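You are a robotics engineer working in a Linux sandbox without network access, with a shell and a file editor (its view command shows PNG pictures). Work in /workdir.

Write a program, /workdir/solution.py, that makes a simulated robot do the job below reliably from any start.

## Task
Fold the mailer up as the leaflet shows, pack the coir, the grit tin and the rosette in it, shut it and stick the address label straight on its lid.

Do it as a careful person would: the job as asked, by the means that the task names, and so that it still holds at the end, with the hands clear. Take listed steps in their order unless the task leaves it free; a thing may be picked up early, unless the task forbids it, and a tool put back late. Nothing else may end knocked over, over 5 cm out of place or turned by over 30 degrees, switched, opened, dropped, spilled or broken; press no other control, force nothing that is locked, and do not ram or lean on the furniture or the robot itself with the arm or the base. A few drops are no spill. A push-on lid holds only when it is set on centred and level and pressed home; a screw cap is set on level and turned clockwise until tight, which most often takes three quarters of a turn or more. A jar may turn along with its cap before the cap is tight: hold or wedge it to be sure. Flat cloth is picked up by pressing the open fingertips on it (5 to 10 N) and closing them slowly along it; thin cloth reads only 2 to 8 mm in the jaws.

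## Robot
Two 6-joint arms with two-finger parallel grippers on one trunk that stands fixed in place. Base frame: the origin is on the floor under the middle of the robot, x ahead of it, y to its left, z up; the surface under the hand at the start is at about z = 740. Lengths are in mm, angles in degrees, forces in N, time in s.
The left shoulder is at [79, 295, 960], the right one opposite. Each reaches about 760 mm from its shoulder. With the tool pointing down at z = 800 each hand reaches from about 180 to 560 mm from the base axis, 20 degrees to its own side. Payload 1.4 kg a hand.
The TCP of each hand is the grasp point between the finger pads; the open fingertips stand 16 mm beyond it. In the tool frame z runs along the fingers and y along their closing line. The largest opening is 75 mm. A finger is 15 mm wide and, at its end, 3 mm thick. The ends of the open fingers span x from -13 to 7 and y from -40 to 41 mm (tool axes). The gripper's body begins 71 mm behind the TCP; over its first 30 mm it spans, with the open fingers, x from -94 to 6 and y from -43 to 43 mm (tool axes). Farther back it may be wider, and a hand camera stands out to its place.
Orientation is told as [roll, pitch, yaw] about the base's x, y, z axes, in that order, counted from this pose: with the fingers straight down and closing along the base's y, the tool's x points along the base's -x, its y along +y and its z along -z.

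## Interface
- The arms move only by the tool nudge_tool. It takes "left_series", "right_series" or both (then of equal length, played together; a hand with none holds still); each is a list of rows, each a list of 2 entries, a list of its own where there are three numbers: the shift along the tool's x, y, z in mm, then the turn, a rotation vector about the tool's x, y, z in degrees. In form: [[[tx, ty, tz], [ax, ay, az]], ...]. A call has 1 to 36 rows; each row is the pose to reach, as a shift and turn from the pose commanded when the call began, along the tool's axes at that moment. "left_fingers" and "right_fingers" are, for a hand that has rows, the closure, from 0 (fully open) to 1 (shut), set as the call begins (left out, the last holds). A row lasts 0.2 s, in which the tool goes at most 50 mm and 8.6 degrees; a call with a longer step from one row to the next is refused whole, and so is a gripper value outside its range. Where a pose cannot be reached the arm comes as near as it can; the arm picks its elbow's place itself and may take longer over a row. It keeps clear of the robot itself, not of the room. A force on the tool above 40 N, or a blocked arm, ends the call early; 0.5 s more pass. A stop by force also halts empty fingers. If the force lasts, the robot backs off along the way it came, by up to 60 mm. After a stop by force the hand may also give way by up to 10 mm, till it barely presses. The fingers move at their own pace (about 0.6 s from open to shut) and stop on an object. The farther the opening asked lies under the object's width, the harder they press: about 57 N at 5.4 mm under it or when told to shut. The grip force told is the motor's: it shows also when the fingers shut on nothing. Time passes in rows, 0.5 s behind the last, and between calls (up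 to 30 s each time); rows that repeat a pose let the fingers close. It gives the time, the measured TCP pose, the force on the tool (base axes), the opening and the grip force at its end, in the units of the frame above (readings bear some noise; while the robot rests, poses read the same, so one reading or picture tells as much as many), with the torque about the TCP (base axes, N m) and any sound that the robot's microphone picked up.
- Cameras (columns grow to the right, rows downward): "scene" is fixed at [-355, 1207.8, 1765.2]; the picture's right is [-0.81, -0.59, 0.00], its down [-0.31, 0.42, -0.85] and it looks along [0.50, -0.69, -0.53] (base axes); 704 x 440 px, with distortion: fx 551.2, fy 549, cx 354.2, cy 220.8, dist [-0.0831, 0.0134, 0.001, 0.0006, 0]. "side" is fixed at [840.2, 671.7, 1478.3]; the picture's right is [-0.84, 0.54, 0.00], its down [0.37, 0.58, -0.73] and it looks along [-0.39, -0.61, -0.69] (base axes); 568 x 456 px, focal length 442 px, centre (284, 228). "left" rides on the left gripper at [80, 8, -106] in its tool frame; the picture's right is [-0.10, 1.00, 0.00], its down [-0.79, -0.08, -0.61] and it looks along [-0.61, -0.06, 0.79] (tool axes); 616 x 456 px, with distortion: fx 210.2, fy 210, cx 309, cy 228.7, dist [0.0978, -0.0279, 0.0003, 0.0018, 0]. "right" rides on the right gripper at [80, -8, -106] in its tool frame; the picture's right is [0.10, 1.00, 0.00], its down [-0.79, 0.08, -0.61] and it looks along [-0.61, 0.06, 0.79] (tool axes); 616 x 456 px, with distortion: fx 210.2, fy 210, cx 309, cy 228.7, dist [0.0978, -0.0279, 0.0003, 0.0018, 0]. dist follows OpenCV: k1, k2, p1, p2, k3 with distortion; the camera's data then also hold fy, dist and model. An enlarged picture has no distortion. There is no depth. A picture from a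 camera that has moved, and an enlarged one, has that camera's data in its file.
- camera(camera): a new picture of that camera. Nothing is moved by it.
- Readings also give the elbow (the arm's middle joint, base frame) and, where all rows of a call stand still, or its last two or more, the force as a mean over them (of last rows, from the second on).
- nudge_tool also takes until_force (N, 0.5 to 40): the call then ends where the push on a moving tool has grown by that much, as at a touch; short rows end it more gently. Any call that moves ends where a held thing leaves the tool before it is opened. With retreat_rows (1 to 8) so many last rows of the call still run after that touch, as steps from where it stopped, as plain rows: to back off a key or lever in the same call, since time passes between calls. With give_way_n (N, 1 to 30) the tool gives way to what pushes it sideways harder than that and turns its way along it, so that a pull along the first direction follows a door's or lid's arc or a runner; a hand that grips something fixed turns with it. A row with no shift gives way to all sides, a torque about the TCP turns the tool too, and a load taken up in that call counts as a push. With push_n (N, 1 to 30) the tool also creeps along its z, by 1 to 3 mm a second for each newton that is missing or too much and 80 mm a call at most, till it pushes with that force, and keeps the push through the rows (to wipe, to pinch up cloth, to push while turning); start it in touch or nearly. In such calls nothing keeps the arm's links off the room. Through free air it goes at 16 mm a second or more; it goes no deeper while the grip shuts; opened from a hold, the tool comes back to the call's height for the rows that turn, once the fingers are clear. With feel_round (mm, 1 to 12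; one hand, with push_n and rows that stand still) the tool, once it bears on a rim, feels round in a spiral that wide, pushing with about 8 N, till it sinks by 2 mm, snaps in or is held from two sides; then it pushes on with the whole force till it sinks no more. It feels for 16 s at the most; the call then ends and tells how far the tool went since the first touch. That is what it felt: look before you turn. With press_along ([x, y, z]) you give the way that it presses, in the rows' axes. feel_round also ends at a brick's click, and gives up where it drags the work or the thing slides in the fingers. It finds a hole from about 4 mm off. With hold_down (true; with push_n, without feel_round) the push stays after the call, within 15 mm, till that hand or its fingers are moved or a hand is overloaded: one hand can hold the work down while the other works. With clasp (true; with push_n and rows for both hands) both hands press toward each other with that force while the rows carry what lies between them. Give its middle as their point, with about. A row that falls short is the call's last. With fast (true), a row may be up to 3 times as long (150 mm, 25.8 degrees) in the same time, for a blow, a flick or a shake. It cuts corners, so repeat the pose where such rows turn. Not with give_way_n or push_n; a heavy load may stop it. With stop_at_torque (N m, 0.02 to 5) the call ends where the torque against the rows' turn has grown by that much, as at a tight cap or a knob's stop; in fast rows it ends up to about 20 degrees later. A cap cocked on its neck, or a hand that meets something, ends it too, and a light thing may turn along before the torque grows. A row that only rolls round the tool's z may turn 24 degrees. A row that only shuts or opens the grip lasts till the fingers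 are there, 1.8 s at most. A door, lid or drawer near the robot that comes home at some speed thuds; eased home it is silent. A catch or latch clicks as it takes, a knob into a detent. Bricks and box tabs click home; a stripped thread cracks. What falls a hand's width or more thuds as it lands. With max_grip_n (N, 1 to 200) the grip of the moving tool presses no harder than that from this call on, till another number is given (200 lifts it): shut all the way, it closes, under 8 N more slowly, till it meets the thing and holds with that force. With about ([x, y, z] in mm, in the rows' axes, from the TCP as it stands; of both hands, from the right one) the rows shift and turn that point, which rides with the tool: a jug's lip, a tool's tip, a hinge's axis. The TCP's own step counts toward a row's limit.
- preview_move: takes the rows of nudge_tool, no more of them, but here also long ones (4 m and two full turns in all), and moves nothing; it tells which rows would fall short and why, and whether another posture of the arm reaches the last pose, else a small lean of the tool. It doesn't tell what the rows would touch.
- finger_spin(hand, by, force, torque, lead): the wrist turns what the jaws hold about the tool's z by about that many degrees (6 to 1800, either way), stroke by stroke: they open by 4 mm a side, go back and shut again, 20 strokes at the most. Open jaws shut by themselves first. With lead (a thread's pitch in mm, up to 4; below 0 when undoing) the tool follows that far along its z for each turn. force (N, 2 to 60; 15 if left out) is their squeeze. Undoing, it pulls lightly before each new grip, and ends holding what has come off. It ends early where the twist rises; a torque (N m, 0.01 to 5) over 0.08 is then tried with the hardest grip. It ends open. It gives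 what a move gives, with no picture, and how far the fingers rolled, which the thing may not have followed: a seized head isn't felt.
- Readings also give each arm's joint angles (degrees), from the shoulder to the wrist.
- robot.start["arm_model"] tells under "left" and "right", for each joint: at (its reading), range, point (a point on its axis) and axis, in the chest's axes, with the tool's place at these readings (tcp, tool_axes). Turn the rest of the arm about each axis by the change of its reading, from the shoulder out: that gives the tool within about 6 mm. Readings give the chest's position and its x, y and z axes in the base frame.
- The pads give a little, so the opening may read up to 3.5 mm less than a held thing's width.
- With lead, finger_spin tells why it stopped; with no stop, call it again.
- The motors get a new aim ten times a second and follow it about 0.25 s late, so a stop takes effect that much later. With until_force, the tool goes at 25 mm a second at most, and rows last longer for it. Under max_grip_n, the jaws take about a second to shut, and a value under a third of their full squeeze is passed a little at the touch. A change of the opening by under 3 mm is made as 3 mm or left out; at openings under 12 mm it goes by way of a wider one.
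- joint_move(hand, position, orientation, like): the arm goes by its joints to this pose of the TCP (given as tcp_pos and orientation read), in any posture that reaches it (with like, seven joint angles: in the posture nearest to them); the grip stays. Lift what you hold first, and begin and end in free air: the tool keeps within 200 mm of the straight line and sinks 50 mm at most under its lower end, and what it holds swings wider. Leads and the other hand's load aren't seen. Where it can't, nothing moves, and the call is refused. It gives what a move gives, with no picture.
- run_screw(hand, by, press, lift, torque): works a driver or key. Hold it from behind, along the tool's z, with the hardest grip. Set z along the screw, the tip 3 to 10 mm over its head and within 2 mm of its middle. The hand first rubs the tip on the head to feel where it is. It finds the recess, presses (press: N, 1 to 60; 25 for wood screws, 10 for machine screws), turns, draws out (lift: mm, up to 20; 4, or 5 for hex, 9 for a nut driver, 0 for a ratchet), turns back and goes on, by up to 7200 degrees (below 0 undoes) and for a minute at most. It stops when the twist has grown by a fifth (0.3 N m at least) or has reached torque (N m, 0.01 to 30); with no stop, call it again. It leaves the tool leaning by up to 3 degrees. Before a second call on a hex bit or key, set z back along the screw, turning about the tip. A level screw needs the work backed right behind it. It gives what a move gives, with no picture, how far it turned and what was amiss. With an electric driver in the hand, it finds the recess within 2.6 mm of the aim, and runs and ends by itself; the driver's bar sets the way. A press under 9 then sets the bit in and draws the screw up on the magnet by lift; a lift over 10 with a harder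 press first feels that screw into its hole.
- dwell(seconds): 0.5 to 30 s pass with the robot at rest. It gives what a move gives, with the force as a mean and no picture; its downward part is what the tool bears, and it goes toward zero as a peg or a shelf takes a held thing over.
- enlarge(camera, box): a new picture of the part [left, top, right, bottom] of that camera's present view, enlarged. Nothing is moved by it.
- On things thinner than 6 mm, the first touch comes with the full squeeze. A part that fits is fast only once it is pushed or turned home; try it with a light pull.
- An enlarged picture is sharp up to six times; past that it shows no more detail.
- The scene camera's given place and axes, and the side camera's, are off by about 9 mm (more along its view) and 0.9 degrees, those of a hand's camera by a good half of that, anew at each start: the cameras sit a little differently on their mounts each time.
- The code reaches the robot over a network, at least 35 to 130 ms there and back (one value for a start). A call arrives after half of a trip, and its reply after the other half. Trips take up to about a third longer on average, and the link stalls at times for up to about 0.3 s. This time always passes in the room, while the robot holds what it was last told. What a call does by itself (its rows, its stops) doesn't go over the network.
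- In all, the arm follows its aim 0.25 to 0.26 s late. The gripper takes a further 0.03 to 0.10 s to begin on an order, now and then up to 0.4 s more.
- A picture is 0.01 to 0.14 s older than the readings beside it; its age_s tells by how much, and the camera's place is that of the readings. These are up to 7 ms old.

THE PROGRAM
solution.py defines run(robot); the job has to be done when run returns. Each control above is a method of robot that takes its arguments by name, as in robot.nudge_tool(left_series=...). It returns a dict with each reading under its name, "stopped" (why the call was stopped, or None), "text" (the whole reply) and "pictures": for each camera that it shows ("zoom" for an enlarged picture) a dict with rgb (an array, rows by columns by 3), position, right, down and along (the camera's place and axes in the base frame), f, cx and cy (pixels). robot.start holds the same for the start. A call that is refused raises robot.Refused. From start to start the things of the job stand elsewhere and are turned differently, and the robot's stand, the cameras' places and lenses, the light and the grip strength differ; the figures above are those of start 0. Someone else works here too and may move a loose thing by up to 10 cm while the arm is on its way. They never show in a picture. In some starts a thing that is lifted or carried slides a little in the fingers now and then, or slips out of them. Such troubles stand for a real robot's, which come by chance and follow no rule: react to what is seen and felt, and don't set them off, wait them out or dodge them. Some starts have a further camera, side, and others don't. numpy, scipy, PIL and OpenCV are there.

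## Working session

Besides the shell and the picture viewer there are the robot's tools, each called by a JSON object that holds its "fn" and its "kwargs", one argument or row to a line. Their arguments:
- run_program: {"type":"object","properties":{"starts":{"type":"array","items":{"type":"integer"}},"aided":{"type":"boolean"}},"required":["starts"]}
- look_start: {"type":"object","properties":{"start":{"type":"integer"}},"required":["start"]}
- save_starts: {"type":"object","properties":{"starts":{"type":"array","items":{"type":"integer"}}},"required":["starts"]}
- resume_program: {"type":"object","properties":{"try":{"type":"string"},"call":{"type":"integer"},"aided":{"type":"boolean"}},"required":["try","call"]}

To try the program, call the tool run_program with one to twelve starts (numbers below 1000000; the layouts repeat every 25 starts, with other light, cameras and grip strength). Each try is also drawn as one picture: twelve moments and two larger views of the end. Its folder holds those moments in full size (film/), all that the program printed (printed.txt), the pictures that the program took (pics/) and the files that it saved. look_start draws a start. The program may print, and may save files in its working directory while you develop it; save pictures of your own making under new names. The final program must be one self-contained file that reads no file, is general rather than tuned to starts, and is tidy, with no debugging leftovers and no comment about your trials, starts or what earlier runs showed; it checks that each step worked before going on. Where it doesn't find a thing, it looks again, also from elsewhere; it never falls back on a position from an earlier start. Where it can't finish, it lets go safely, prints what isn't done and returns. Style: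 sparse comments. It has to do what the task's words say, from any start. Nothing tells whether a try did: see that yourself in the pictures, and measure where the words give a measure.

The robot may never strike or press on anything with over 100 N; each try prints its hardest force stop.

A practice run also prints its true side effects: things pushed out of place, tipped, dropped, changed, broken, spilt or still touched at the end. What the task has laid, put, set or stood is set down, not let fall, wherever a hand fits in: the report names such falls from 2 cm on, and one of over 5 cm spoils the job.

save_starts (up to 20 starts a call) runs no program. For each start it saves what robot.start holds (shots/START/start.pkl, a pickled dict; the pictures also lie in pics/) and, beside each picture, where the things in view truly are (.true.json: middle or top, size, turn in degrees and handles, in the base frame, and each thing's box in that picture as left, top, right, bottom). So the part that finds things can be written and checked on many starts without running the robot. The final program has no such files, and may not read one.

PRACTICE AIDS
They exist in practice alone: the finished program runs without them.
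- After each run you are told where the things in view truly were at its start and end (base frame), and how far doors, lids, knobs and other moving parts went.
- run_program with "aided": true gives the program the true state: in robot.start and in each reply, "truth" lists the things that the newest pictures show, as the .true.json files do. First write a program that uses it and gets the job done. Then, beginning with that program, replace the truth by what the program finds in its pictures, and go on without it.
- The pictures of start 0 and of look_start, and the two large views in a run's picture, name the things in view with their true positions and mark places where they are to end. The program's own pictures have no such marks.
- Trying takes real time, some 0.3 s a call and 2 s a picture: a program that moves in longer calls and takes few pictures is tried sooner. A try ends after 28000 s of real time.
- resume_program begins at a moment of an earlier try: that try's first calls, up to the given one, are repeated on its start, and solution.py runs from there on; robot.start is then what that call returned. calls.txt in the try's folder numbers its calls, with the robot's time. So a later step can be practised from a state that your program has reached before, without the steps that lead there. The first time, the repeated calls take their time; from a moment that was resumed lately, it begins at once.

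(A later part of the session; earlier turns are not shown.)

```bash
cd /workdir && cat see.py && cat eye.py && cat dev.py
```

```text
from kin import *
class Cam:
    def __init__(s,p):
        s.rgb=p['rgb']; s.o=vec(*p['position'])
        s.R=Rotation.from_matrix(np.stack([p['right'],p['down'],p['along']],1)).as_matrix()
        s.f=vec(p['f'],p.get('fy',p['f'])); s.c=vec(p['cx'],p['cy']); s.dist=vec(*p.get('dist',[0]*5))
        I=np.log(s.rgb.astype(np.float32)+12); s.tone=I.mean(2); s.warm=I[...,0]-I[...,2]
        grey=(cv2.blur(s.warm,(3,3))<.2)&(s.tone<4.8)
        s.arm=cv2.dilate(cv2.morphologyEx(grey.astype(np.uint8),cv2.MORPH_OPEN,np.ones((7,7))),np.ones((9,9)))
        s.img=np.dstack([s.tone,1.6*cv2.GaussianBlur(s.warm,(0,0),.7),s.arm.astype(np.float32)])
    def px(s,X):
        d=(X-s.o)@s.R; z=np.maximum(d[...,2],1); x,y=np.clip(d[...,0]/z,-1.9,1.9),np.clip(d[...,1]/z,-1.9,1.9)
        k1,k2,p1,p2,k3=s.dist; r=np.minimum(x*x+y*y,3.2); g=1+k1*r+k2*r*r+k3*r**3
        return np.stack([x*g+2*p1*x*y+p2*(r+2*x*x),y*g+p1*(r+2*y*y)+2*p2*x*y],-1)*s.f+s.c
    def ray(s,uv):
        K=np.array([[s.f[0],0,s.c[0]],[0,s.f[1],s.c[1]],[0,0,1]])
        n=cv2.undistortPointsIter(np.array(uv,float).reshape(-1,1,2),K,s.dist,None,None,(3,40,1e-8))[:,0]
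        return (np.c_[n,np.ones(len(n))]@s.R.T).reshape(*np.shape(uv)[:-1],3)
    def on(s,uv,z): r=s.ray(uv); return s.o+r*(z-s.o[2])/r[...,2:]
    def at(s,uv,img=None):
        m=uv.reshape(len(uv),-1,2).astype(np.float32); img=s.img if img is None else img
        v=cv2.remap(img,m[...,0],m[...,1],cv2.INTER_LINEAR,borderValue=(0,0,1) if img is s.img else 0)
        return v.reshape(*uv.shape[:-1],*img.shape[2:])
def mirrored(P): return P+[(a,-b) for a,b in P[::-1]]
# name: parent, a point of the hinge, its axis, the flat outline
PARTS={'base':(None,(0,0),(0,1,0),mirrored([(-64,103),(64,103)])),
 'front':('base',(-64,0),(0,1,0),mirrored([(-133.5,100),(-64,100)])),
 'back':('base',(64,0),(0,-1,0),mirrored([(64,100),(133,100)])),
 'lid':('back',(133,0),(0,-1,0),mirrored([(133,93),(258,93)])),
 'tuck':('lid',(258,0),(0,-1,0),mirrored([(258,87),(298,87),(309,84),(317,76),(320,65)]))}
for g,k in ((1,'left'),(-1,'right')):
    for n,(parent,b,P) in {
        'front ear':('front',100,[(-67,100),(-67,157),(-71,161),(-116,161),(-128.5,136),(-131,100)]),
        'back ear':('back',100,[(67,100),(67,157),(71,161),(116,161),(128.5,136),(131,100)]),
        'wing':('lid',93,[(135,93),(136,100),(144,117),(161,137),(188,154),(230,154),(251,93)]),
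        'outer':('base',103,[(-66,103),(-66,173),(66,173),(66,103)]),
        'top':(k+' outer',172,[(-63,172),(-63,179),(63,179),(63,172)]),
        'inner':(k+' top',179,[(-62,179),(-58.5,246),(58.5,246),(62,179)])}.items():
        PARTS[k+' '+n]=(parent,(0,g*b),(g,0,0),[(a,g*v) for a,v in P])
NAMES=list(PARTS)
def chain(n): return [n]+chain(PARTS[n][0]) if n else []
MOVES=np.array([[m in chain(n) for m in NAMES] for n in NAMES])
CUT,CREASE,SLOT=0,1,2
def edgelets():
    E=[]
    def add(i,u,v,kind,out):
        n=max(1,round(np.linalg.norm(v-u)/13))
        E.extend(np.r_[i,kind,u+(v-u)*(j+.5)/n,0,(v-u)/n,0,out,0] for j in range(n))
    def along(n,u,v): return all(abs(np.cross(np.r_[w-PARTS[n][1],0],PARTS[n][2])[2])<1.5 for w in (u,v))
    for i,n in enumerate(NAMES):
        P=np.array(PARTS[n][3],float)
        for u,v in zip(P,np.roll(P,-1,0)):
            out=unit([u[1]-v[1],v[0]-u[0]]); out*=np.sign(out@(u-P.mean(0)))
            if i and along(n,u,v): add(i,u,v,CREASE,out)
            elif np.linalg.norm(u-v)>7.5 and not any(PARTS[m][0]==n and along(m,u,v) for m in NAMES): add(i,u,v,CUT,out)
    for a in (-34,34):
        for b in (-96.7,96.7):
            add(0,vec(a-12,b),vec(a+12,b),SLOT,vec(0,1))
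            for e in (-1,1): add(0,vec(a+13.2*e,b-1.2),vec(a+13.2*e,b+1.2),CUT,vec(-e,0))
    E=np.array(E)
    return E[:,0].astype(int),E[:,1].astype(int),E[:,2:5],E[:,5:8],E[:,8:]
PANEL,KIND,MID,SPAN,OUT=edgelets()
def sides(P):
    P=np.array(P,float); N=(np.roll(P,-1,0)-P)[:,::-1]*(1,-1); N/=np.linalg.norm(N,axis=1)[:,None]
    N*=np.sign(((P-P.mean(0))*N).sum(1))[:,None]
    return N,(N*P).sum(1)
SIDES=[sides(PARTS[n][3]) for n in NAMES]
class Mailer:
    def __init__(s,o,R,A={}): s.o=vec(*o); s.R=np.array(R); s.A={n:A.get(n,0.) for n in NAMES}
    def copy(s): return Mailer(s.o,s.R,s.A)
    def panels(s):
        P={}
        for n,(parent,p,axis,_) in PARTS.items():
            Rp,tp=P[parent] if parent else (s.R,s.o+1.5*s.R[:,2]); Q=rv(vec(*axis)*s.A[n]); p=vec(*p,0)
            P[n]=Rp@Q,tp+Rp@(p-Q@p)
        return np.array([v[0] for v in P.values()]),np.array([v[1] for v in P.values()])
    def edges(s,eye):
        "middles and spans of the edge pieces, on the faces that are turned to the eye"
        Q,t=s.panels(); Qe=Q[PANEL]; turn=lambda V:np.einsum('nij,nj->ni',Qe,V)
        X=turn(MID)+t[PANEL]; N=Qe[:,:,2]
        return X+1.5*N*np.sign(((eye-X)*N).sum(1))[:,None],turn(SPAN)
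    def hidden(s,eye,X,slack=5):
        out=np.zeros(len(X),bool); far=np.linalg.norm(X-eye,axis=1)
        for Q,t,(N,c) in zip(*s.panels(),SIDES):
            e=(eye-t)@Q; x=(X-t)@Q; k=e[2]/(e[2]-x[:,2]+1e-9); hit=e[:2]+(x[:,:2]-e[:2])*k[:,None]
            out|=(k>0)&((1-k)*far>slack)&(abs(x[:,2])>1.6)&((hit@N.T-c).max(1)<1.5)
        return out
def smooth(P,sigma,order=0):
    return gaussian_filter1d(P,sigma,1,order=order,mode='nearest')
def profiles(cam,box,reach):
    "for each visible edge piece, how much the picture looks like it at each distance across it"
    X,T=box.edges(cam.o); U=cam.px(X[:,None]+T[:,None]*np.linspace(-.4,.4,7)[:,None]); u=U[:,3]; t=U[:,6]-U[:,0]
    size=np.linalg.norm(t,axis=1); n=t[:,::-1]*(1,-1)/(size[:,None]+1e-9); H,W=cam.tone.shape
    ok=~box.hidden(cam.o,X)&(abs(u-(W/2,H/2))<(W/2-4,H/2-4)).all(1)&((X-cam.o)@cam.R[:,2]>30)&(size>.5)
    i=np.flatnonzero(ok); d=np.arange(-reach,reach+.1,.5)
    if not len(i): return i,u[i],n[i],d,np.zeros((0,len(d)))
    P=cam.at(U[i,None]+n[i,None,None]*d[:,None,None]).mean(2)
    step=2*np.linalg.norm(smooth(P[...,:2],1.6,1),axis=2)
    scale=np.linalg.norm(cam.px(X[i]+box.panels()[0][PANEL[i]].transpose(0,2,1)[:,0]*OUT[i,:1]+box.panels()[0][PANEL[i]].transpose(0,2,1)[:,1]*OUT[i,1:2])-u[i],axis=1)
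    widths=np.array([2.5,4,6,9]); pick=abs(np.log(widths/(4.5*scale[:,None]+1e-3))).argmin(1)
    valley=np.stack([w*w*smooth(P[...,0],w,2) for w in widths])[pick,np.arange(len(i))]
    flat=(KIND[i]==SLOT)|(KIND[i]==CREASE)&(abs(np.array(list(box.A.values())))[PANEL[i]]<15)
    g=np.where(flat[:,None],np.maximum(valley,0)/np.where(KIND[i]==SLOT,.12,.02)[:,None],step/.05)
    peak=(g>=np.roll(g,1,1))&(g>np.roll(g,-1,1))&(smooth(P[...,2],2)<.02)
    return i,u[i],n[i],d,peak*g*g/(1+g*g)*np.minimum(1,.3+size[i]/8)[:,None]
def twists(box,X,i):
    "motion of points of the panels for a unit of each of the mailer's parameters"
    Q,t=box.panels(); J=np.zeros((len(X),3,5+len(NAMES))); J[:,:,:3]=np.eye(3)
    for k in range(3): J[:,:,3+k]=np.cross(np.eye(3)[k],X-box.o)*np.pi/180
    for k,n in enumerate(NAMES[1:],1):
        J[:,:,5+k]=np.cross(Q[k]@PARTS[n][2],X-t[k]-Q[k]@(*PARTS[n][1],0))*np.pi/180*MOVES[PANEL[i],k][:,None]
    return J
def grad(cam,X,n): return np.stack([((cam.px(X+e*.1)-cam.px(X))*n).sum(1)*10 for e in np.eye(3)],1)
def fit(cam,box,B,sigmas=(6,4,2.5,1.5,1,.8)):
    """Moves the mailer onto the picture's edges. The columns of B are the changes of
    (x, y, z, turn about x, y, z, hinge angles) that one standard deviation allows."""
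    z=np.zeros(B.shape[1]); now=box
    for sigma in sigmas:
        i,u,n,d,g=profiles(cam,now,int(2.5*sigma+8))
        if len(i)<8: return box,0.,0
        X=now.edges(cam.o)[0][i]; J=np.einsum('ni,nij->nj',grad(cam,X,n),twists(now,X,i))@B; z0=z
        for _ in range(6):
            w=g*np.exp(-.5*((d-(J@(z-z0))[:,None])/sigma)**2); total=w.sum(1)
            aim=(w@d)/(total+1e-9)+J@z0; k=total/(total+.3)/max(sigma,1.5)**2
            z=np.linalg.solve(J.T*k@J+np.eye(len(z)),J.T*k@aim)
        now=moved(box,B@z)
    good=(g*np.exp(-.5*((d-(J@(z-z0))[:,None])/sigma)**2)).max(1)
    now.info=J.T*k@J; now.good=(i,good); now.z=z; now.res=aim-J@z; now.u=u
    return now,good.sum()-z@z/4,(cam.at(u[:,None])[:,0,2]<.1).sum()
def moved(box,v): return Mailer(box.o+v[:3],rv(v[3:6])@box.R,{n:box.A[n]+a for n,a in zip(NAMES,np.r_[0,v[6:]])})
def about(box,point,shift,turn):
    "parameter changes for shifts and for turns about a point"
    B=np.zeros((5+len(NAMES),6)); B[:3,:3]=np.eye(3)*shift; B[3:6,3:]=np.eye(3)*turn
    B[:3,3:]=np.cross(np.eye(3),box.o-point).T*np.radians(turn)
    return B
def draw(cam,box,scale=1):
    im=cv2.resize(cam.rgb,None,fx=scale,fy=scale,interpolation=cv2.INTER_CUBIC); X,T=box.edges(cam.o); ok=~box.hidden(cam.o,X)&((X-cam.o)@cam.R[:,2]>30)
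    good=dict(zip(*box.good)) if hasattr(box,'good') else {}
    for j in np.flatnonzero(ok):
        a,b=(cam.px(X[j]+np.outer([-.25,.25],T[j]))+.5)*scale-.5
        cv2.line(im,tuple((a*16).astype(int)),tuple((b*16).astype(int)),(0,255,0) if good.get(j,0)>.3 else (255,0,255),1,cv2.LINE_AA,4)
    return im
def fingertips(cam,guess):
    "where the dark fingers end in a hand's picture, near the guessed pixels"
    out=[]; k=4
    for u in np.round(guess).astype(int):
        crop=cam.rgb[u[1]-30:u[1]+45,u[0]-40:u[0]+40].astype(np.float32)
        red=cv2.resize(cv2.GaussianBlur(crop[...,0],(0,0),.6),None,fx=k,fy=k,interpolation=cv2.INTER_CUBIC)
        level=(np.percentile(red[-60:],8)+np.median(red[:160]))/2
        for _ in range(2):
            dark=cv2.morphologyEx((red<level).astype(np.uint8),cv2.MORPH_OPEN,np.ones((7,7)))
            n,label=cv2.connectedComponents(dark); low=label[-1][label[-1]>0]
            if not len(low): return None
            ys,xs=np.nonzero(label==np.bincount(low).argmax()); y=ys.min(); x=xs[ys<y+3*k].mean()
            if y<4*k or not 8*k<x<72*k: return None
            level=(np.percentile(red[y+5*k:y+20*k,int(x)-3*k:int(x)+3*k],15)+np.median(red[y-4*k:y+4*k,int(x)-8*k:int(x)+8*k]))/2
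        out.append(u+(-40,-30)+(vec(x,y-.5)+.5)/k-.5)
    return np.array(out)
def overhead(cam,z,x,y,step,img=None):
    "The picture laid on the level plane at z; rows run along x and columns along y."
    X,Y=np.meshgrid(np.arange(*x,step),np.arange(*y,step),indexing='ij'); P=np.dstack([X,Y,X*0+z])
    return cam.at(np.where(((P-cam.o)@cam.R[:,2]>20)[...,None],cam.px(P),-9),img)
def blank_guesses(cam,count=3):
    "Places at which the outline of the flat blank parts greyer card from warmer wood."
    V=cv2.resize(overhead(cam,TABLE+3,(0,900),(-500,600),2.),None,fx=.5,fy=.5,interpolation=cv2.INTER_AREA)
    G=np.dstack(np.gradient(cv2.GaussianBlur(V[...,1],(0,0),1.2))); G*=(cv2.dilate(V[...,2],np.ones((3,3)))<.1)[...,None]/(norm(G,2)[...,None]+.03)
    G=cv2.GaussianBlur(G.astype(np.float32),(0,0),1); found=[]; cut=(KIND==CUT)&(PANEL>0)
    for yaw in range(-48,49,3):
        Q=rv((0,0,yaw))[:2,:2]; K=np.zeros((171,171,2),np.float32); i=np.round(MID[cut,:2]@Q.T/4).astype(int)+85
        np.add.at(K,(i[:,0],i[:,1]),OUT[cut,:2]@Q.T)
        S=sum(cv2.filter2D(G[...,c],-1,K[...,c],borderType=cv2.BORDER_CONSTANT) for c in (0,1))[50:145,70:190]
        r,c=np.unravel_index(S.argmax(),S.shape); found.append((S.max(),201+4*r,-219+4*c,yaw))
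    best=[]
    for f in sorted(found)[::-1]:
        if all(norm(vec(*f[1:])-b[1:])>12 for b in best): best.append(f)
    return [Mailer((x,y,TABLE),rv((0,0,yaw))) for _,x,y,yaw in best[:count]]
from bot import *
VIEWS=[((-20,120,130),(-10,10),-90),((30,130,110),(-5,20),0),((-40,130,110),(-35,10),-45),((20,120,120),(-25,15),-160),((70,130,130),(-4,5),-60),((-50,130,120),(-5,38),-90)]
def parked(h): return vec(300,SG[h]*300,930),DOWN
def park(B,*hands,jaws=None):
    B.go({h:lifted(B.cmd[h],max(0,890-B.cmd[h][0][2])) for h in hands},step=35)
    B.travel({h:parked(h) for h in hands},jaws)
def lifted(pose,z): return pose[0]+UP*z,pose[1]
def seen(found): return found[2]>40 and found[1]>.27*found[2]
def fit_blank(cam,blank):
    "The blank as a badly known camera sees it."
    spread=about(blank,cam.o,8,3); best=fit(cam,blank,spread)
    for u,v in [(1,0),(-1,0),(0,1),(0,-1),(1,1),(-1,-1),(1,-1),(-1,1)]:
        if best[1]>max(30,.36*best[2]): break
        best=max(best,fit(cam,moved(blank,spread[:,3:]@(cam.R@(u,v,0))*1.2),spread),key=lambda f:f[1])
    return best
def find_blank(B):
    cams=[B.shot(h).view(B.err) for h in SG]+[Cam(B.call('camera',camera='scene')['pictures']['scene'])]
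    found=[(fit(cam,guess,about(guess,cam.o,8,2)),guess) for cam in cams for guess in blank_guesses(cam)]
    best,guess=max(found,key=lambda f:f[0][1])
    print('blank',guess.o,best[1:])  #D
    return guess if seen(best) else None
def survey(B):
    "Finds the flat blank and learns from pictures of it how far the arms' readings are off."
    park(B,L,R,jaws={L:75,R:75}); tips=[t for h in SG for t in tip_sight(B.shot(h),B.width(h))]
    for attempt in range(4):
        blank=find_blank(B)
        if blank is None:
            B.travel({h:(vec(260+40*attempt,SG[h]*(150+30*attempt),980),DOWN) for h in SG}); continue
        W=Frame(np.clip(blank.o[0],350,400),np.clip(blank.o[1],-30,50),0); sights=[]
        for i in range(len(VIEWS)):
            views={L:VIEWS[i],R:VIEWS[i-2]}
            B.travel({h:W(h,tip,lean(*up),cam) for h,(tip,up,cam) in views.items()},{L:0,R:0})
            for h in SG:
                shot=B.shot(h); tips+=tip_sight(shot,0); found=fit_blank(shot.view(B.err),blank)
                print(h,i,'%.0f/%d'%found[1:],end=' ')  #D
                if seen(found): sights.append(sight(shot,found[0]))
            if sights: blank=B.recalibrate(sights,tips,blank)
        good={h:sum(s.h==h and e<4 for (s,_,_),e in zip(sights,B.misfit)) for h in SG}
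        print(good,B.misfit)  #D
        if min(good.values())>3 and sum(good.values())>=len(sights)-1: return blank
        B.err={h:np.zeros(18) for h in SG}; B.sync(L,R); park(B,L,R)
    raise Failed('the blank was not found')
import sys, pickle, glob, os, traceback
from bot import *
from PIL import Image
np.set_printoptions(precision=1,suppress=True,linewidth=200)
FULL={'front':'front wall','back':'back wall','lid':'lid','tuck':'tuck flap'}
for k in SG: FULL.update({k+' '+a:k+' '+b for a,b in [('front ear',)*2,('back ear',)*2,('wing','lid wing'),('outer','outer wall'),('top','wall top'),('inner','inner wall')]})
def extra(r): return [l for l in r['text'].split('\n') if l and not l.startswith(('left_','right_','chest','time_s','left joints','right joints'))]
class Dev(Bot):
    n=0; gauge=None
    def __init__(s,robot):
        s.th={}; s.note(robot.start); super().__init__(robot)
    def note(s,r):
        for t in r.get('truth',[]): s.th[t['name']]=t
        if r.get('truth'): s.fresh={t['name'] for t in r['truth']}
    def call(s,name,**kw):
        s.n+=1; r=super().call(name,**kw); s.note(r)
        if 1:
            for e in [e for e in extra(r) if 'stops so far' not in e and (name not in ('camera','enlarge') or 'heard' in e)]: print('    #%d'%s.n,e[:50]+'..'+e[64:170] if 'out of reach' in e else e[:130])
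        return r
    def set_gauge(s,box):
        if 'mailer' not in s.th: return
        m=s.th['mailer']; Q=box.R@rv((0,0,-m['yaw']-90)); s.gauge=Q,box.o-Q@(*m['centre'][:2],740); print('gauge',box.o[:2]-m['centre'][:2],logR(Q)[2].round(1))
    def X(s,p): return s.gauge[0]@p+s.gauge[1]
    def truth(s):
        m=s.th['mailer']; return Frame(*s.X(m['centre'])[:2],m['yaw']+90+logR(s.gauge[0])[2])
    def angles(s): return {n:s.th['mailer '+f]['now'] for n,f in FULL.items() if 'mailer '+f in s.th}
    def st(s,M,tag,h,*names,at=TIP,side=None):
        if 'mailer' not in s.th: return print(tag,h[0],M.local(h,s.tip(h,at)).round(),'F',s.force(h).round(),'w%.0f'%s.width(h))
        T=s.truth(); d=M.R.T@(T.o-M.o); full=lambda n:'mailer '+FULL.get(n,FULL.get((side or h)+' '+n))
        A=' '.join('%s=%s'%(''.join(w[0] for w in n.split()) if ' ' in n else n[:3],'%.0f'%s.th[full(n)]['now'] if full(n) in s.fresh else '?') for n in names)
        print(tag,h[0],M.local(h,s.tip(h,at)).round().astype(int),'F',(M.axes(h).T@s.force(h)).round().astype(int),'w%.0f'%s.width(h),A,'M %.0f %.0f r%.0f t%.0f'%(*d[:2],T.yaw-M.yaw,s.th['mailer']['tilt']))
    def all(s): print('  ALL',' | '.join(f"{n} {a:.0f}" for n,a in s.angles().items() if abs(a)>2),'| M',s.truth().o[:2],'%.0f'%s.truth().yaw)
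    def pic(s,cam,name=None):
        p=s.call('camera',camera=cam)['pictures'][cam]
        if name: Image.fromarray(p['rgb']).save(name+'.png')
        return p
    def zoom(s,cam,X,w,name):
        if not hasattr(s,'cams'): s.cams={}
        if cam not in s.cams: s.cams[cam]=Cam(s.pic(cam))
        c=s.cams[cam].px(X); H,W=s.cams[cam].rgb.shape[:2]; h=w*H/W; x=np.clip(c[0],w,W-w); y=np.clip(c[1],h,H-h)
        Image.fromarray(s.call('enlarge',camera=cam,box=[int(x-w),int(y-h),int(x+w),int(y+h)])['pictures']['zoom']['rgb']).save(name+'.png')
    def model(s):
        T=s.truth(); m=s.th['mailer']; box=Mailer(T.o,T.R,s.angles())
        if m['tilt']:
            def off(v):
                b=Mailer(T.o+v[:3],T.R@rv(v[3:]),box.A); Q,t=b.panels(); out=[]
                for n,f in [('base',0),*FULL.items()]:
                    k='mailer '+f if f else 'mailer'
                    if k in s.fresh and n.split()[-1] in ('base','front','back','outer','inner','top'):
                        P=np.array(PARTS[n][3]); i=NAMES.index(n); out+=list(Q[i]@(*(P.min(0)+P.max(0))/2,0)+t[i]-s.X(s.th[k]['centre']))
                return np.r_[out,v*.05]
            v=least_squares(off,np.zeros(6)).x; box=Mailer(T.o+v[:3],T.R@rv(v[3:]),box.A)
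        return box
    def keep(s,h,tag):
        shot=s.shot(h); pickle.dump((shot.h,shot.cam.rgb,*shot.place(s.err[h]),s.model(),[n for n,f in FULL.items() if 'mailer '+f in s.fresh]),open('/workdir/keep/%s_%s.pkl'%(os.getcwd().split('/')[-1][:3]+'%d'%s.last['time_s'],tag),'wb'))
    def __getstate__(s): return {k:v for k,v in s.__dict__.items() if k!='robot'}
def key(r): return '/workdir/ck/%.1f_%.1f_%.1f.pkl'%(r['time_s'],*r['left_tcp_pos'][:2])
def mark(B,stage):
    B.stage=stage; os.makedirs('/workdir/ck',exist_ok=True); pickle.dump(B,open(key(B.last),'wb')); print('== %s /%d t=%.0f'%(stage,B.n,B.last['time_s']))
def begin(robot):
    sys.stdout=open('log.txt','w',buffering=1)
    if robot.start['time_s']==0: B=Dev(robot); B.stage=None; return B
    now=vec(robot.start['time_s'],*robot.start['left_tcp_pos'][:2]); far=lambda f: round(norm((vec(*map(float,f.split('/')[-1][:-4].split('_')))-now)*(.5,1,1)),2)
    fs=[f for f in glob.glob('/workdir/ck/*.pkl') if far(f)<3]
    if not fs:
        f=max([f for f in glob.glob('/workdir/ck/*.pkl') if float(f.split('/')[-1].split('_')[0])<now[0]],key=os.path.getmtime); print('older',f)
        B=pickle.load(open(f,'rb')); B.robot=robot; B.last=robot.start; B.note(robot.start); B.sync(L,R); return B
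    B=pickle.load(open(min(fs,key=far),'rb')); B.robot=robot; return B
def play(robot,stages,until=None):
    B=begin(robot); names=[n for n,f in stages]
    for n,f in stages[names.index(B.stage) if B.stage else 0:]:
        mark(B,n)
        if n==until: return
        try: f(B)
        except Failed as e: print('FAILED',e); B.all(); return
    mark(B,'end')
```

```bash
cd /workdir && cat job.py
```

```text
from eye import *
def watch(B,M,h,*names,**k): return lambda t,h=h: B.st(M,t,h,*names,**k)  #D
def side_watch(B,M,h): return watch(B,M,h,'outer','top','inner','front ear','back ear','front','back',side=h)  #D
def ear_pose(M,h,end,angle,r,wall,z,off,cam,ahead,out,force):
    "end is -1 for a front ear and 1 for a back ear."
    n=vec(-end*cd(angle),-sd(angle),0); p=vec(end*(64+z*cd(wall)/sd(wall)-r*sd(angle)),100+r*cd(angle),z)-n*off
    return lead(h,M(h,p,lean(ahead,out),cam,vec(4,0,16)),M.axes(h)@n*force)
def back_ear(B,M,h,start=-35,wall=84):
    s=watch(B,M,h,'back ear','back','front',at=vec(4,0,16))
    def P(angle,r=45,off=4,force=2,z=36):
        grip=[np.interp(angle,[-55,0,30,60,90,120,150],v) for v in ([240,240,228,212,202,200,200],[5,-10,-20,-27,-28,-31,-35],[34,34,32,30,22,20,20])]
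        return ear_pose(M,h,1,angle,r,wall,z,off,*grip,force)
    B.go({h:[P(0,110,0,0,120),P(start,92,26,0,50),P(start,90,26,0),P(start,40,24,0)]},{h:0},rest=1); s('behind')
    for w in [[(start,36),(0,34)],[(30,34),(60,35)],[(90,36),(120,38)],[(140,40),(160,42)],[(176,44,4,5)]]:
        B.go({h:[P(*v) for v in w]},step=8,rest=1)
    s('in')
    B.go({h:[P(140,44,4,0),P(110,44,4,0),P(100,40,4,0,60),P(100,40,4,0,95)]},step=15,rest=1); s('off')
def front_ear(B,M,h,wall=80):
    s=watch(B,M,h,'front ear','front','back',at=vec(4,0,16))
    P=lambda angle,r=45,off=4,force=2,z=36: ear_pose(M,h,-1,angle,r,wall,z,off,208,-6+max(0,angle)/25,8+max(0,angle)/12,force)
    B.go({h:[P(0,52,24,0,100),P(0,50,24,0)]},{h:0},rest=1); s('behind')
    for w in [[(20,42),(45,42),(70,42)],[(90,42),(120,42)],[(140,44),(165,44)],[(176,44,4,5)]]:
        B.go({h:[P(*v) for v in w]},step=8,rest=1)
    s('in')
    B.go({h:[P(140,44,4,0),P(110,44,4,0),P(100,40,4,0,60),P(100,40,4,0,95)]},step=15,rest=1); s('off')
def side_pose(M,h,b,z,out,w=0,force=(0,0),finger=-1,ahead=-29,a=-12):
    "finger is -1 for the inner finger and 1 for the outer one."
    up=unit(vec(np.tan(np.radians(ahead)),sd(out),cd(out)))
    return lead(h,M(h,(a,b,z),up,pad=vec(0,finger*cd(out),-finger*sd(out))*(w/2+1e-3)),M.axes(h)@vec(0,*force),TIP)
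def raise_side(B,M,h,tilt=15):
    s=side_watch(B,M,h); S=lambda *a,**k: side_pose(M,h,*a,**k)
    o=OTHER[h]; p,T=B.cmd[o]; pivot=p+T@TIP
    def tilted(angle): Q=rv(M.R@(SG[h]*angle,0,0)); return pivot+Q@(p-pivot),Q@T
    def P(angle,outer,out,r=60,off=3,force=3):
        a=angle+outer; hinge=vec(-100+203*cd(angle),203*sd(angle))
        return S(*hinge+r*vec(cd(a),sd(a))+off*vec(sd(a),-cd(a)),out,force=force*vec(-sd(a),cd(a)))
    B.go({h:S(245,190,30)},{h:0}); B.go({o:tilted(tilt)},turn=3,rest=1); s('tilted')
    B.go({h:[S(270,130,50),S(262,80,58)]},rest=1); s('near')
    B.go({h:P(tilt,0,62,60,10,0)},step=12,rest=1); s('under')
    for v in [(tilt,20,56),(tilt*.6,40,52),(0,62,48),(0,88,45)]:
        B.go({h:P(*v),o:tilted(v[0])},step=8,turn=3,rest=1); s(v[1])
def roll(B,M,h):
    s=side_watch(B,M,h); S=lambda *a,**k: side_pose(M,h,*a,**k)
    B.go({h:S(110,105,42,0,(-3,0))},step=8,rest=1); s('up')
    B.go({h:S(104,110,42,75,(-3,0))},{h:75},step=8,rest=1); s('open')
    B.go({h:S(72,102,45,75,(-3,-2))},step=8,rest=1); s('over')
    B.go({h:S(54,72,45,75,(0,-4))},step=8,rest=1); s('down')
    for w,out,z in [(60,34,22),(52,18,15),(46,0,9),(32,0,9),(20,0,10),(0,0,10)]:
        B.insist({h:S(106,z,out,max(w,10),(0,0),1)},{h:w},rest=2); s(w)
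    B.jaws(h,36); s('open')
    B.zoom('scene',M.o+(0,-60,40),90,'s3')
def tow(B,h,M,T):
    "Slides the box, held by a wall, from M to T."
    p,A=B.cmd[h]; Q=T.R@M.R.T
    B.go({h:(T.o+Q@(p-M.o),Q@A)},step=15,turn=4,rest=2); B.st(T,'towed',h,'front','back')
def hold_ears(B,M,h,a=2):
    s=side_watch(B,M,h); S=lambda b,z,a=a: side_pose(M,h,b,z,0,ahead=-34,a=a)
    B.go({h:[S(170,100,-10),S(106,90,-8),S(106,40),S(106,13)]},{h:46},rest=1); B.settle(h); s('over')
    B.go({h:S(100,13)},{h:20},rest=1); B.settle(h); B.jaws(h,0); s('shut')
def seat(B,M,h):
    s=side_watch(B,M,h); S=lambda *a,**k: side_pose(M,h,*a,**k)
    B.go({h:[S(100,60,0),S(100,92,0)]}); B.go({h:S(99.5,84,0,a=5)},{h:0},rest=2); B.settle(h); s('over')
    B.hold(h,22); s('pressed'); B.unhold(h,20*UP); s('off')
def hold_side(B,M,h):
    s=side_watch(B,M,h); S=lambda b,z: side_pose(M,h,b,z,0,ahead=-30,a=0)
    B.go({h:[S(100,95),S(100,30)]},{h:36},rest=1); B.settle(h); B.jaws(h,0); s('held')
def let_go(B,M,h):
    B.jaws(h,40); B.shift({h:[UP*z for z in (10,30,50,70,90,110)]})

def grasp(place,side,tilt):
    "A hand that closes across `side` and leans toward it, with its fingertips at `place`."
    T=axes(-UP*cd(tilt)-side*sd(tilt),side)
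    return place-T@vec(3,0,16),T
def pack(B,M,name,width,land,b,tilt):
    t=B.th[name]; c=B.X(t['centre']); c[2]=t['foot_top_z'][0]+5
    sides=[rv(UP*(t['yaw']+k))[:,0] for k in ((0,180) if name=='coir' else range(0,360,15))]
    side=max(sides,key=lambda v:ik(L,*grasp(c,v,tilt))[1]); G=grasp(c,side,tilt); print(name,ik(L,*G))
    B.go({L:[lifted(B.cmd[L],max(0,900-B.cmd[L][0][2])),lifted(G,120),lifted(G,60)]},{L:min(75,width+22)},step=40,rest=1); B.pic(L,'g'+name[0])
    B.go({L:G},step=15,rest=1); B.settle(L); B.jaws(L,0,rows=6,max_grip_n=12); print(B.width(L),B.last['left_grasp_force'])
    P=lambda b,z: grasp(M.o+M.R@(-2,b,z),M.R[:,1],tilt)
    B.go({L:[lifted(G,20),lifted(G,95),P(land,105)]},step=30,rest=1); B.settle(L); print(B.width(L)); B.pic(L,'h'+name[0])
    B.go({L:[P(land,30),P(land,10),P(b,9)]},step=12,rest=1); B.st(M,'down',L,'lid')
    B.jaws(L,B.width(L)+10,max_grip_n=200); B.go({L:[P(b+10*sd(tilt),25),P(b+30*sd(tilt),110)]},step=20)
    print(name,M.local(L,B.X(B.th[name]['centre'])),B.th[name]['tilt']); B.st(M,'up',L,'lid')
def lid_watch(B,M,h): return watch(B,M,h,'lid','tuck','left wing','right wing')  #D
def hold_front(B,M,h,b=60):
    P=lambda z,a=-62.5: M(h,(a,b,z),lean(0,15),0)
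    B.travel({h:P(120,-75)},{h:30}); B.go({h:[P(85),P(42)]},rest=1); B.settle(h); B.jaws(h,0); lid_watch(B,M,h)('held')
def leave_front(B,M,h):
    B.jaws(h,30); B.shift({h:[M.axes(h)@(-z/8,z/3,z) for z in (10,30,50,80,110)]}); B.travel({h:M(h,(-60,230,170),lean(-10,10),-30)})
def on_lid(lid,u,v=0):
    "A point u along the lid from its hinge and v off its inner face."
    return vec(64-u*sd(lid)-v*cd(lid),0,70+u*cd(lid)-v*sd(lid))
def fold_wing(B,M,h,lid):
    s=lid_watch(B,M,h)
    def P(angle,r=48,off=5,force=3):
        n=on_lid(lid,0,cd(angle))-on_lid(lid,0)-vec(0,sd(angle),0)
        return lead(h,M(h,on_lid(lid,66,r*sd(angle))+(0,93+r*cd(angle),0)-n*off,slant(40,np.interp(angle,[0,60,165],[0,-5,-45])),(0,0,-1)),M.axes(h)@n*force,TIP)
    B.travel({h:P(0,110,25,0)},{h:0}); B.go({h:P(0,46,25,0)},rest=1); s('behind')
    for w in [(0,25,50),(75,100),(120,140),(155,),(168,)]:
        B.go({h:[P(v) for v in w]},step=10,rest=1); s(w[-1])
    B.go({h:[P(v,48,5,0) for v in (140,110,80,60)]+[P(50,48,30,0),P(40,100,30,0)]},step=20,rest=1); s('off')
def fold_tuck(B,M,h,lid):
    s=lid_watch(B,M,h)
    def P(angle,r=30,down=0):
        w=vec(-sd(angle),0,cd(angle)); inc=np.interp(angle,[20,80],[38,25])
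        return M(h,on_lid(lid,125)+(0,25+(r-30)*.8,-down)+w*r,w*cd(inc)+(0,sd(inc),0),0)
    B.travel({h:P(5,95)},{h:50}); B.go({h:P(5)},rest=1); B.jaws(h,0); s('shut')
    for w in [(25,30,6),(50,30,10),(70,30,12),(84,30,12),(45,30,0)]:
        B.go({h:P(*w)},step=12,turn=5,rest=1); s(w[0])
    B.jaws(h,30); B.go({h:P(45,95)},rest=1); s('off')
def shut(B,M,h,lid,tuck):
    s=lid_watch(B,M,h); o=OTHER[h]
    def P(lid,tuck,w,tilt,r=42,off=2):
        a=lid+tuck; p=on_lid(lid,125)+r*vec(-sd(a),0,cd(a))+off*vec(cd(a),0,sd(a))
        return M(h,p+(0,10,0),lean(-tilt,8),0,pad=vec(-cd(tilt),0,-sd(tilt))*w/2)
    start=P(lid,tuck,75,25,42,18)
    B.travel({h:lifted(start,45)},{h:75}); B.go({h:start},rest=1); s('behind')
    for v in [(lid+2,55,75,24),(6,75,75,22),(14,95,75,20),(26,105,75,18),(36,110,75,15)]:
        B.go({h:P(*v)},step=8,rest=1); s(v[:2])
    for v in [(37,115,60,13),(38,122,48,12),(38,130,38,13)]:
        B.insist({h:P(*v)},{h:v[2]},step=8,rest=2); s(v[:2])
    for lid in (48,58,66,72):
        B.insist({h:P(lid,130,38,lid-25)},step=8,rest=1); s(lid)
    B.zoom('scene',M.o+(0,0,80),100,'s1')
    Q=lambda lid,off: M(o,on_lid(lid,55,-off)+(0,45,0),lean(-3,25),0)
    B.travel({o:Q(72,70)},{o:0}); B.go({o:Q(72,0)},step=10,rest=1); s('held',o)
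    p,T=B.cmd[h]; B.insist({h:(p-T[:,2]*50,T)},step=8,rest=1); s('out')
    for lid in (80,86,92):
        B.go({o:Q(lid,-3)},step=5,rest=1); s(lid,o)
    B.hold(o,15); s('pressed',o); B.zoom('scene',M.o+(0,0,80),100,'s2'); B.unhold(o,70*UP); s('free',o)
    B.call('dwell',seconds=10); s('later',o); B.zoom('scene',M.o+(0,0,80),100,'s3')
def label_pose(F,grip,tilt,z,back=0,a=0):
    "The right hand on the label's free end, which is bent up by tilt; z is the height of the bend."
    slew,side=grip; end=vec(-cd(tilt),0,sd(tilt)); up=end*cd(slew)+(0,sd(slew),0)
    return F(R,vec(a-15.3,0,z)+end*15+up*back,up,np.cross((sd(tilt),0,cd(tilt)),up)*side)
def margin(h,*poses): return min(ik(h,*pose)[1] for pose in poses)
def label_watch(B,F):  #D
    def s(tag,h=R):  #D
        t=B.th['address label']; f=B.th['label feeder']; n=F.R.T@B.pose(R)[1][:,1]; T=B.truth()  #D
        print(tag,F.local(R,B.tip(h)).round(),'th %.1f'%np.degrees(np.arctan(n[0]/n[2])),'F',B.force(h).round(),'w%.1f'%B.width(h),'label',F.local(R,B.X(t['centre'])).round(),t['yaw'],t['tilt'],t['foot_top_z'],'address label' in B.fresh,f['centre'][:2],'M',F.local(R,T.o)[:2],B.th['mailer']['yaw'])  #D
    return s  #D
def peel(B,F,M):
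    s=label_watch(B,F)
    def room(grip): return min(margin(R,*[label_pose(F,grip,*v) for v in [(12,75,35),(12,75),(12,95,0,-10)]]),margin(R,label_pose(M,grip,22,72)))-abs(grip[0])/15
    grip=max([(slew,side) for slew in range(-50,51,5) for side in (1,-1)],key=room); P=lambda *v: label_pose(F,grip,*v); print(grip,room(grip))
    B.travel({R:P(40,110,40)},{R:36}); B.travel({R:P(12,75,35)}); B.settle(R); s('near')
    B.go({R:P(12,75)},step=10,rest=1); B.settle(R); s('in')
    B.jaws(R,14); B.jaws(R,0,rows=4); s('shut')
    B.go({R:[P(12,95,0,-10),P(12,125,0,-10)]},step=10,rest=1); s('up')
    B.travel({R:P(25,150,0,-10)}); s('up')
    return grip
def stick(B,M,grip):
    s=label_watch(B,M); P=lambda *v: label_pose(M,grip,*v)
    B.travel({R:P(22,130)}); B.settle(R); s('over'); B.pic(R,'b1'); B.pic(L,'b2')
    for z,a in [(110,3),(100,3),(94,3),(88,2),(82,0),(76,-2),(73,-3),(71,-3)]:
        B.go({R:P(22,z,0,a)},step=4,rest=2); s(z)
        if z in (94,82,71): B.zoom('scene',M.o+UP*70,50,'a%d'%(100-z+10))
    mark(B,'laid')
    Q=lambda a,b,z: M(L,(a,b,z),lean(0,15),0)
    B.travel({L:Q(15,15,110)},{L:0}); B.go({L:Q(15,15,78)},rest=1); B.hold(L,12); s('held',L); B.zoom('scene',M.o+UP*70,50,'a50')
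    B.jaws(R,8); s('open')
    for back in (5,10,15,22,40):
        B.go({R:P(22,73,back,-3)},step=5,rest=1); s(back)
    B.zoom('scene',M.o+UP*70,50,'a60')
    B.unhold(L); s('free',L); B.zoom('scene',M.o+UP*70,50,'a70')
```

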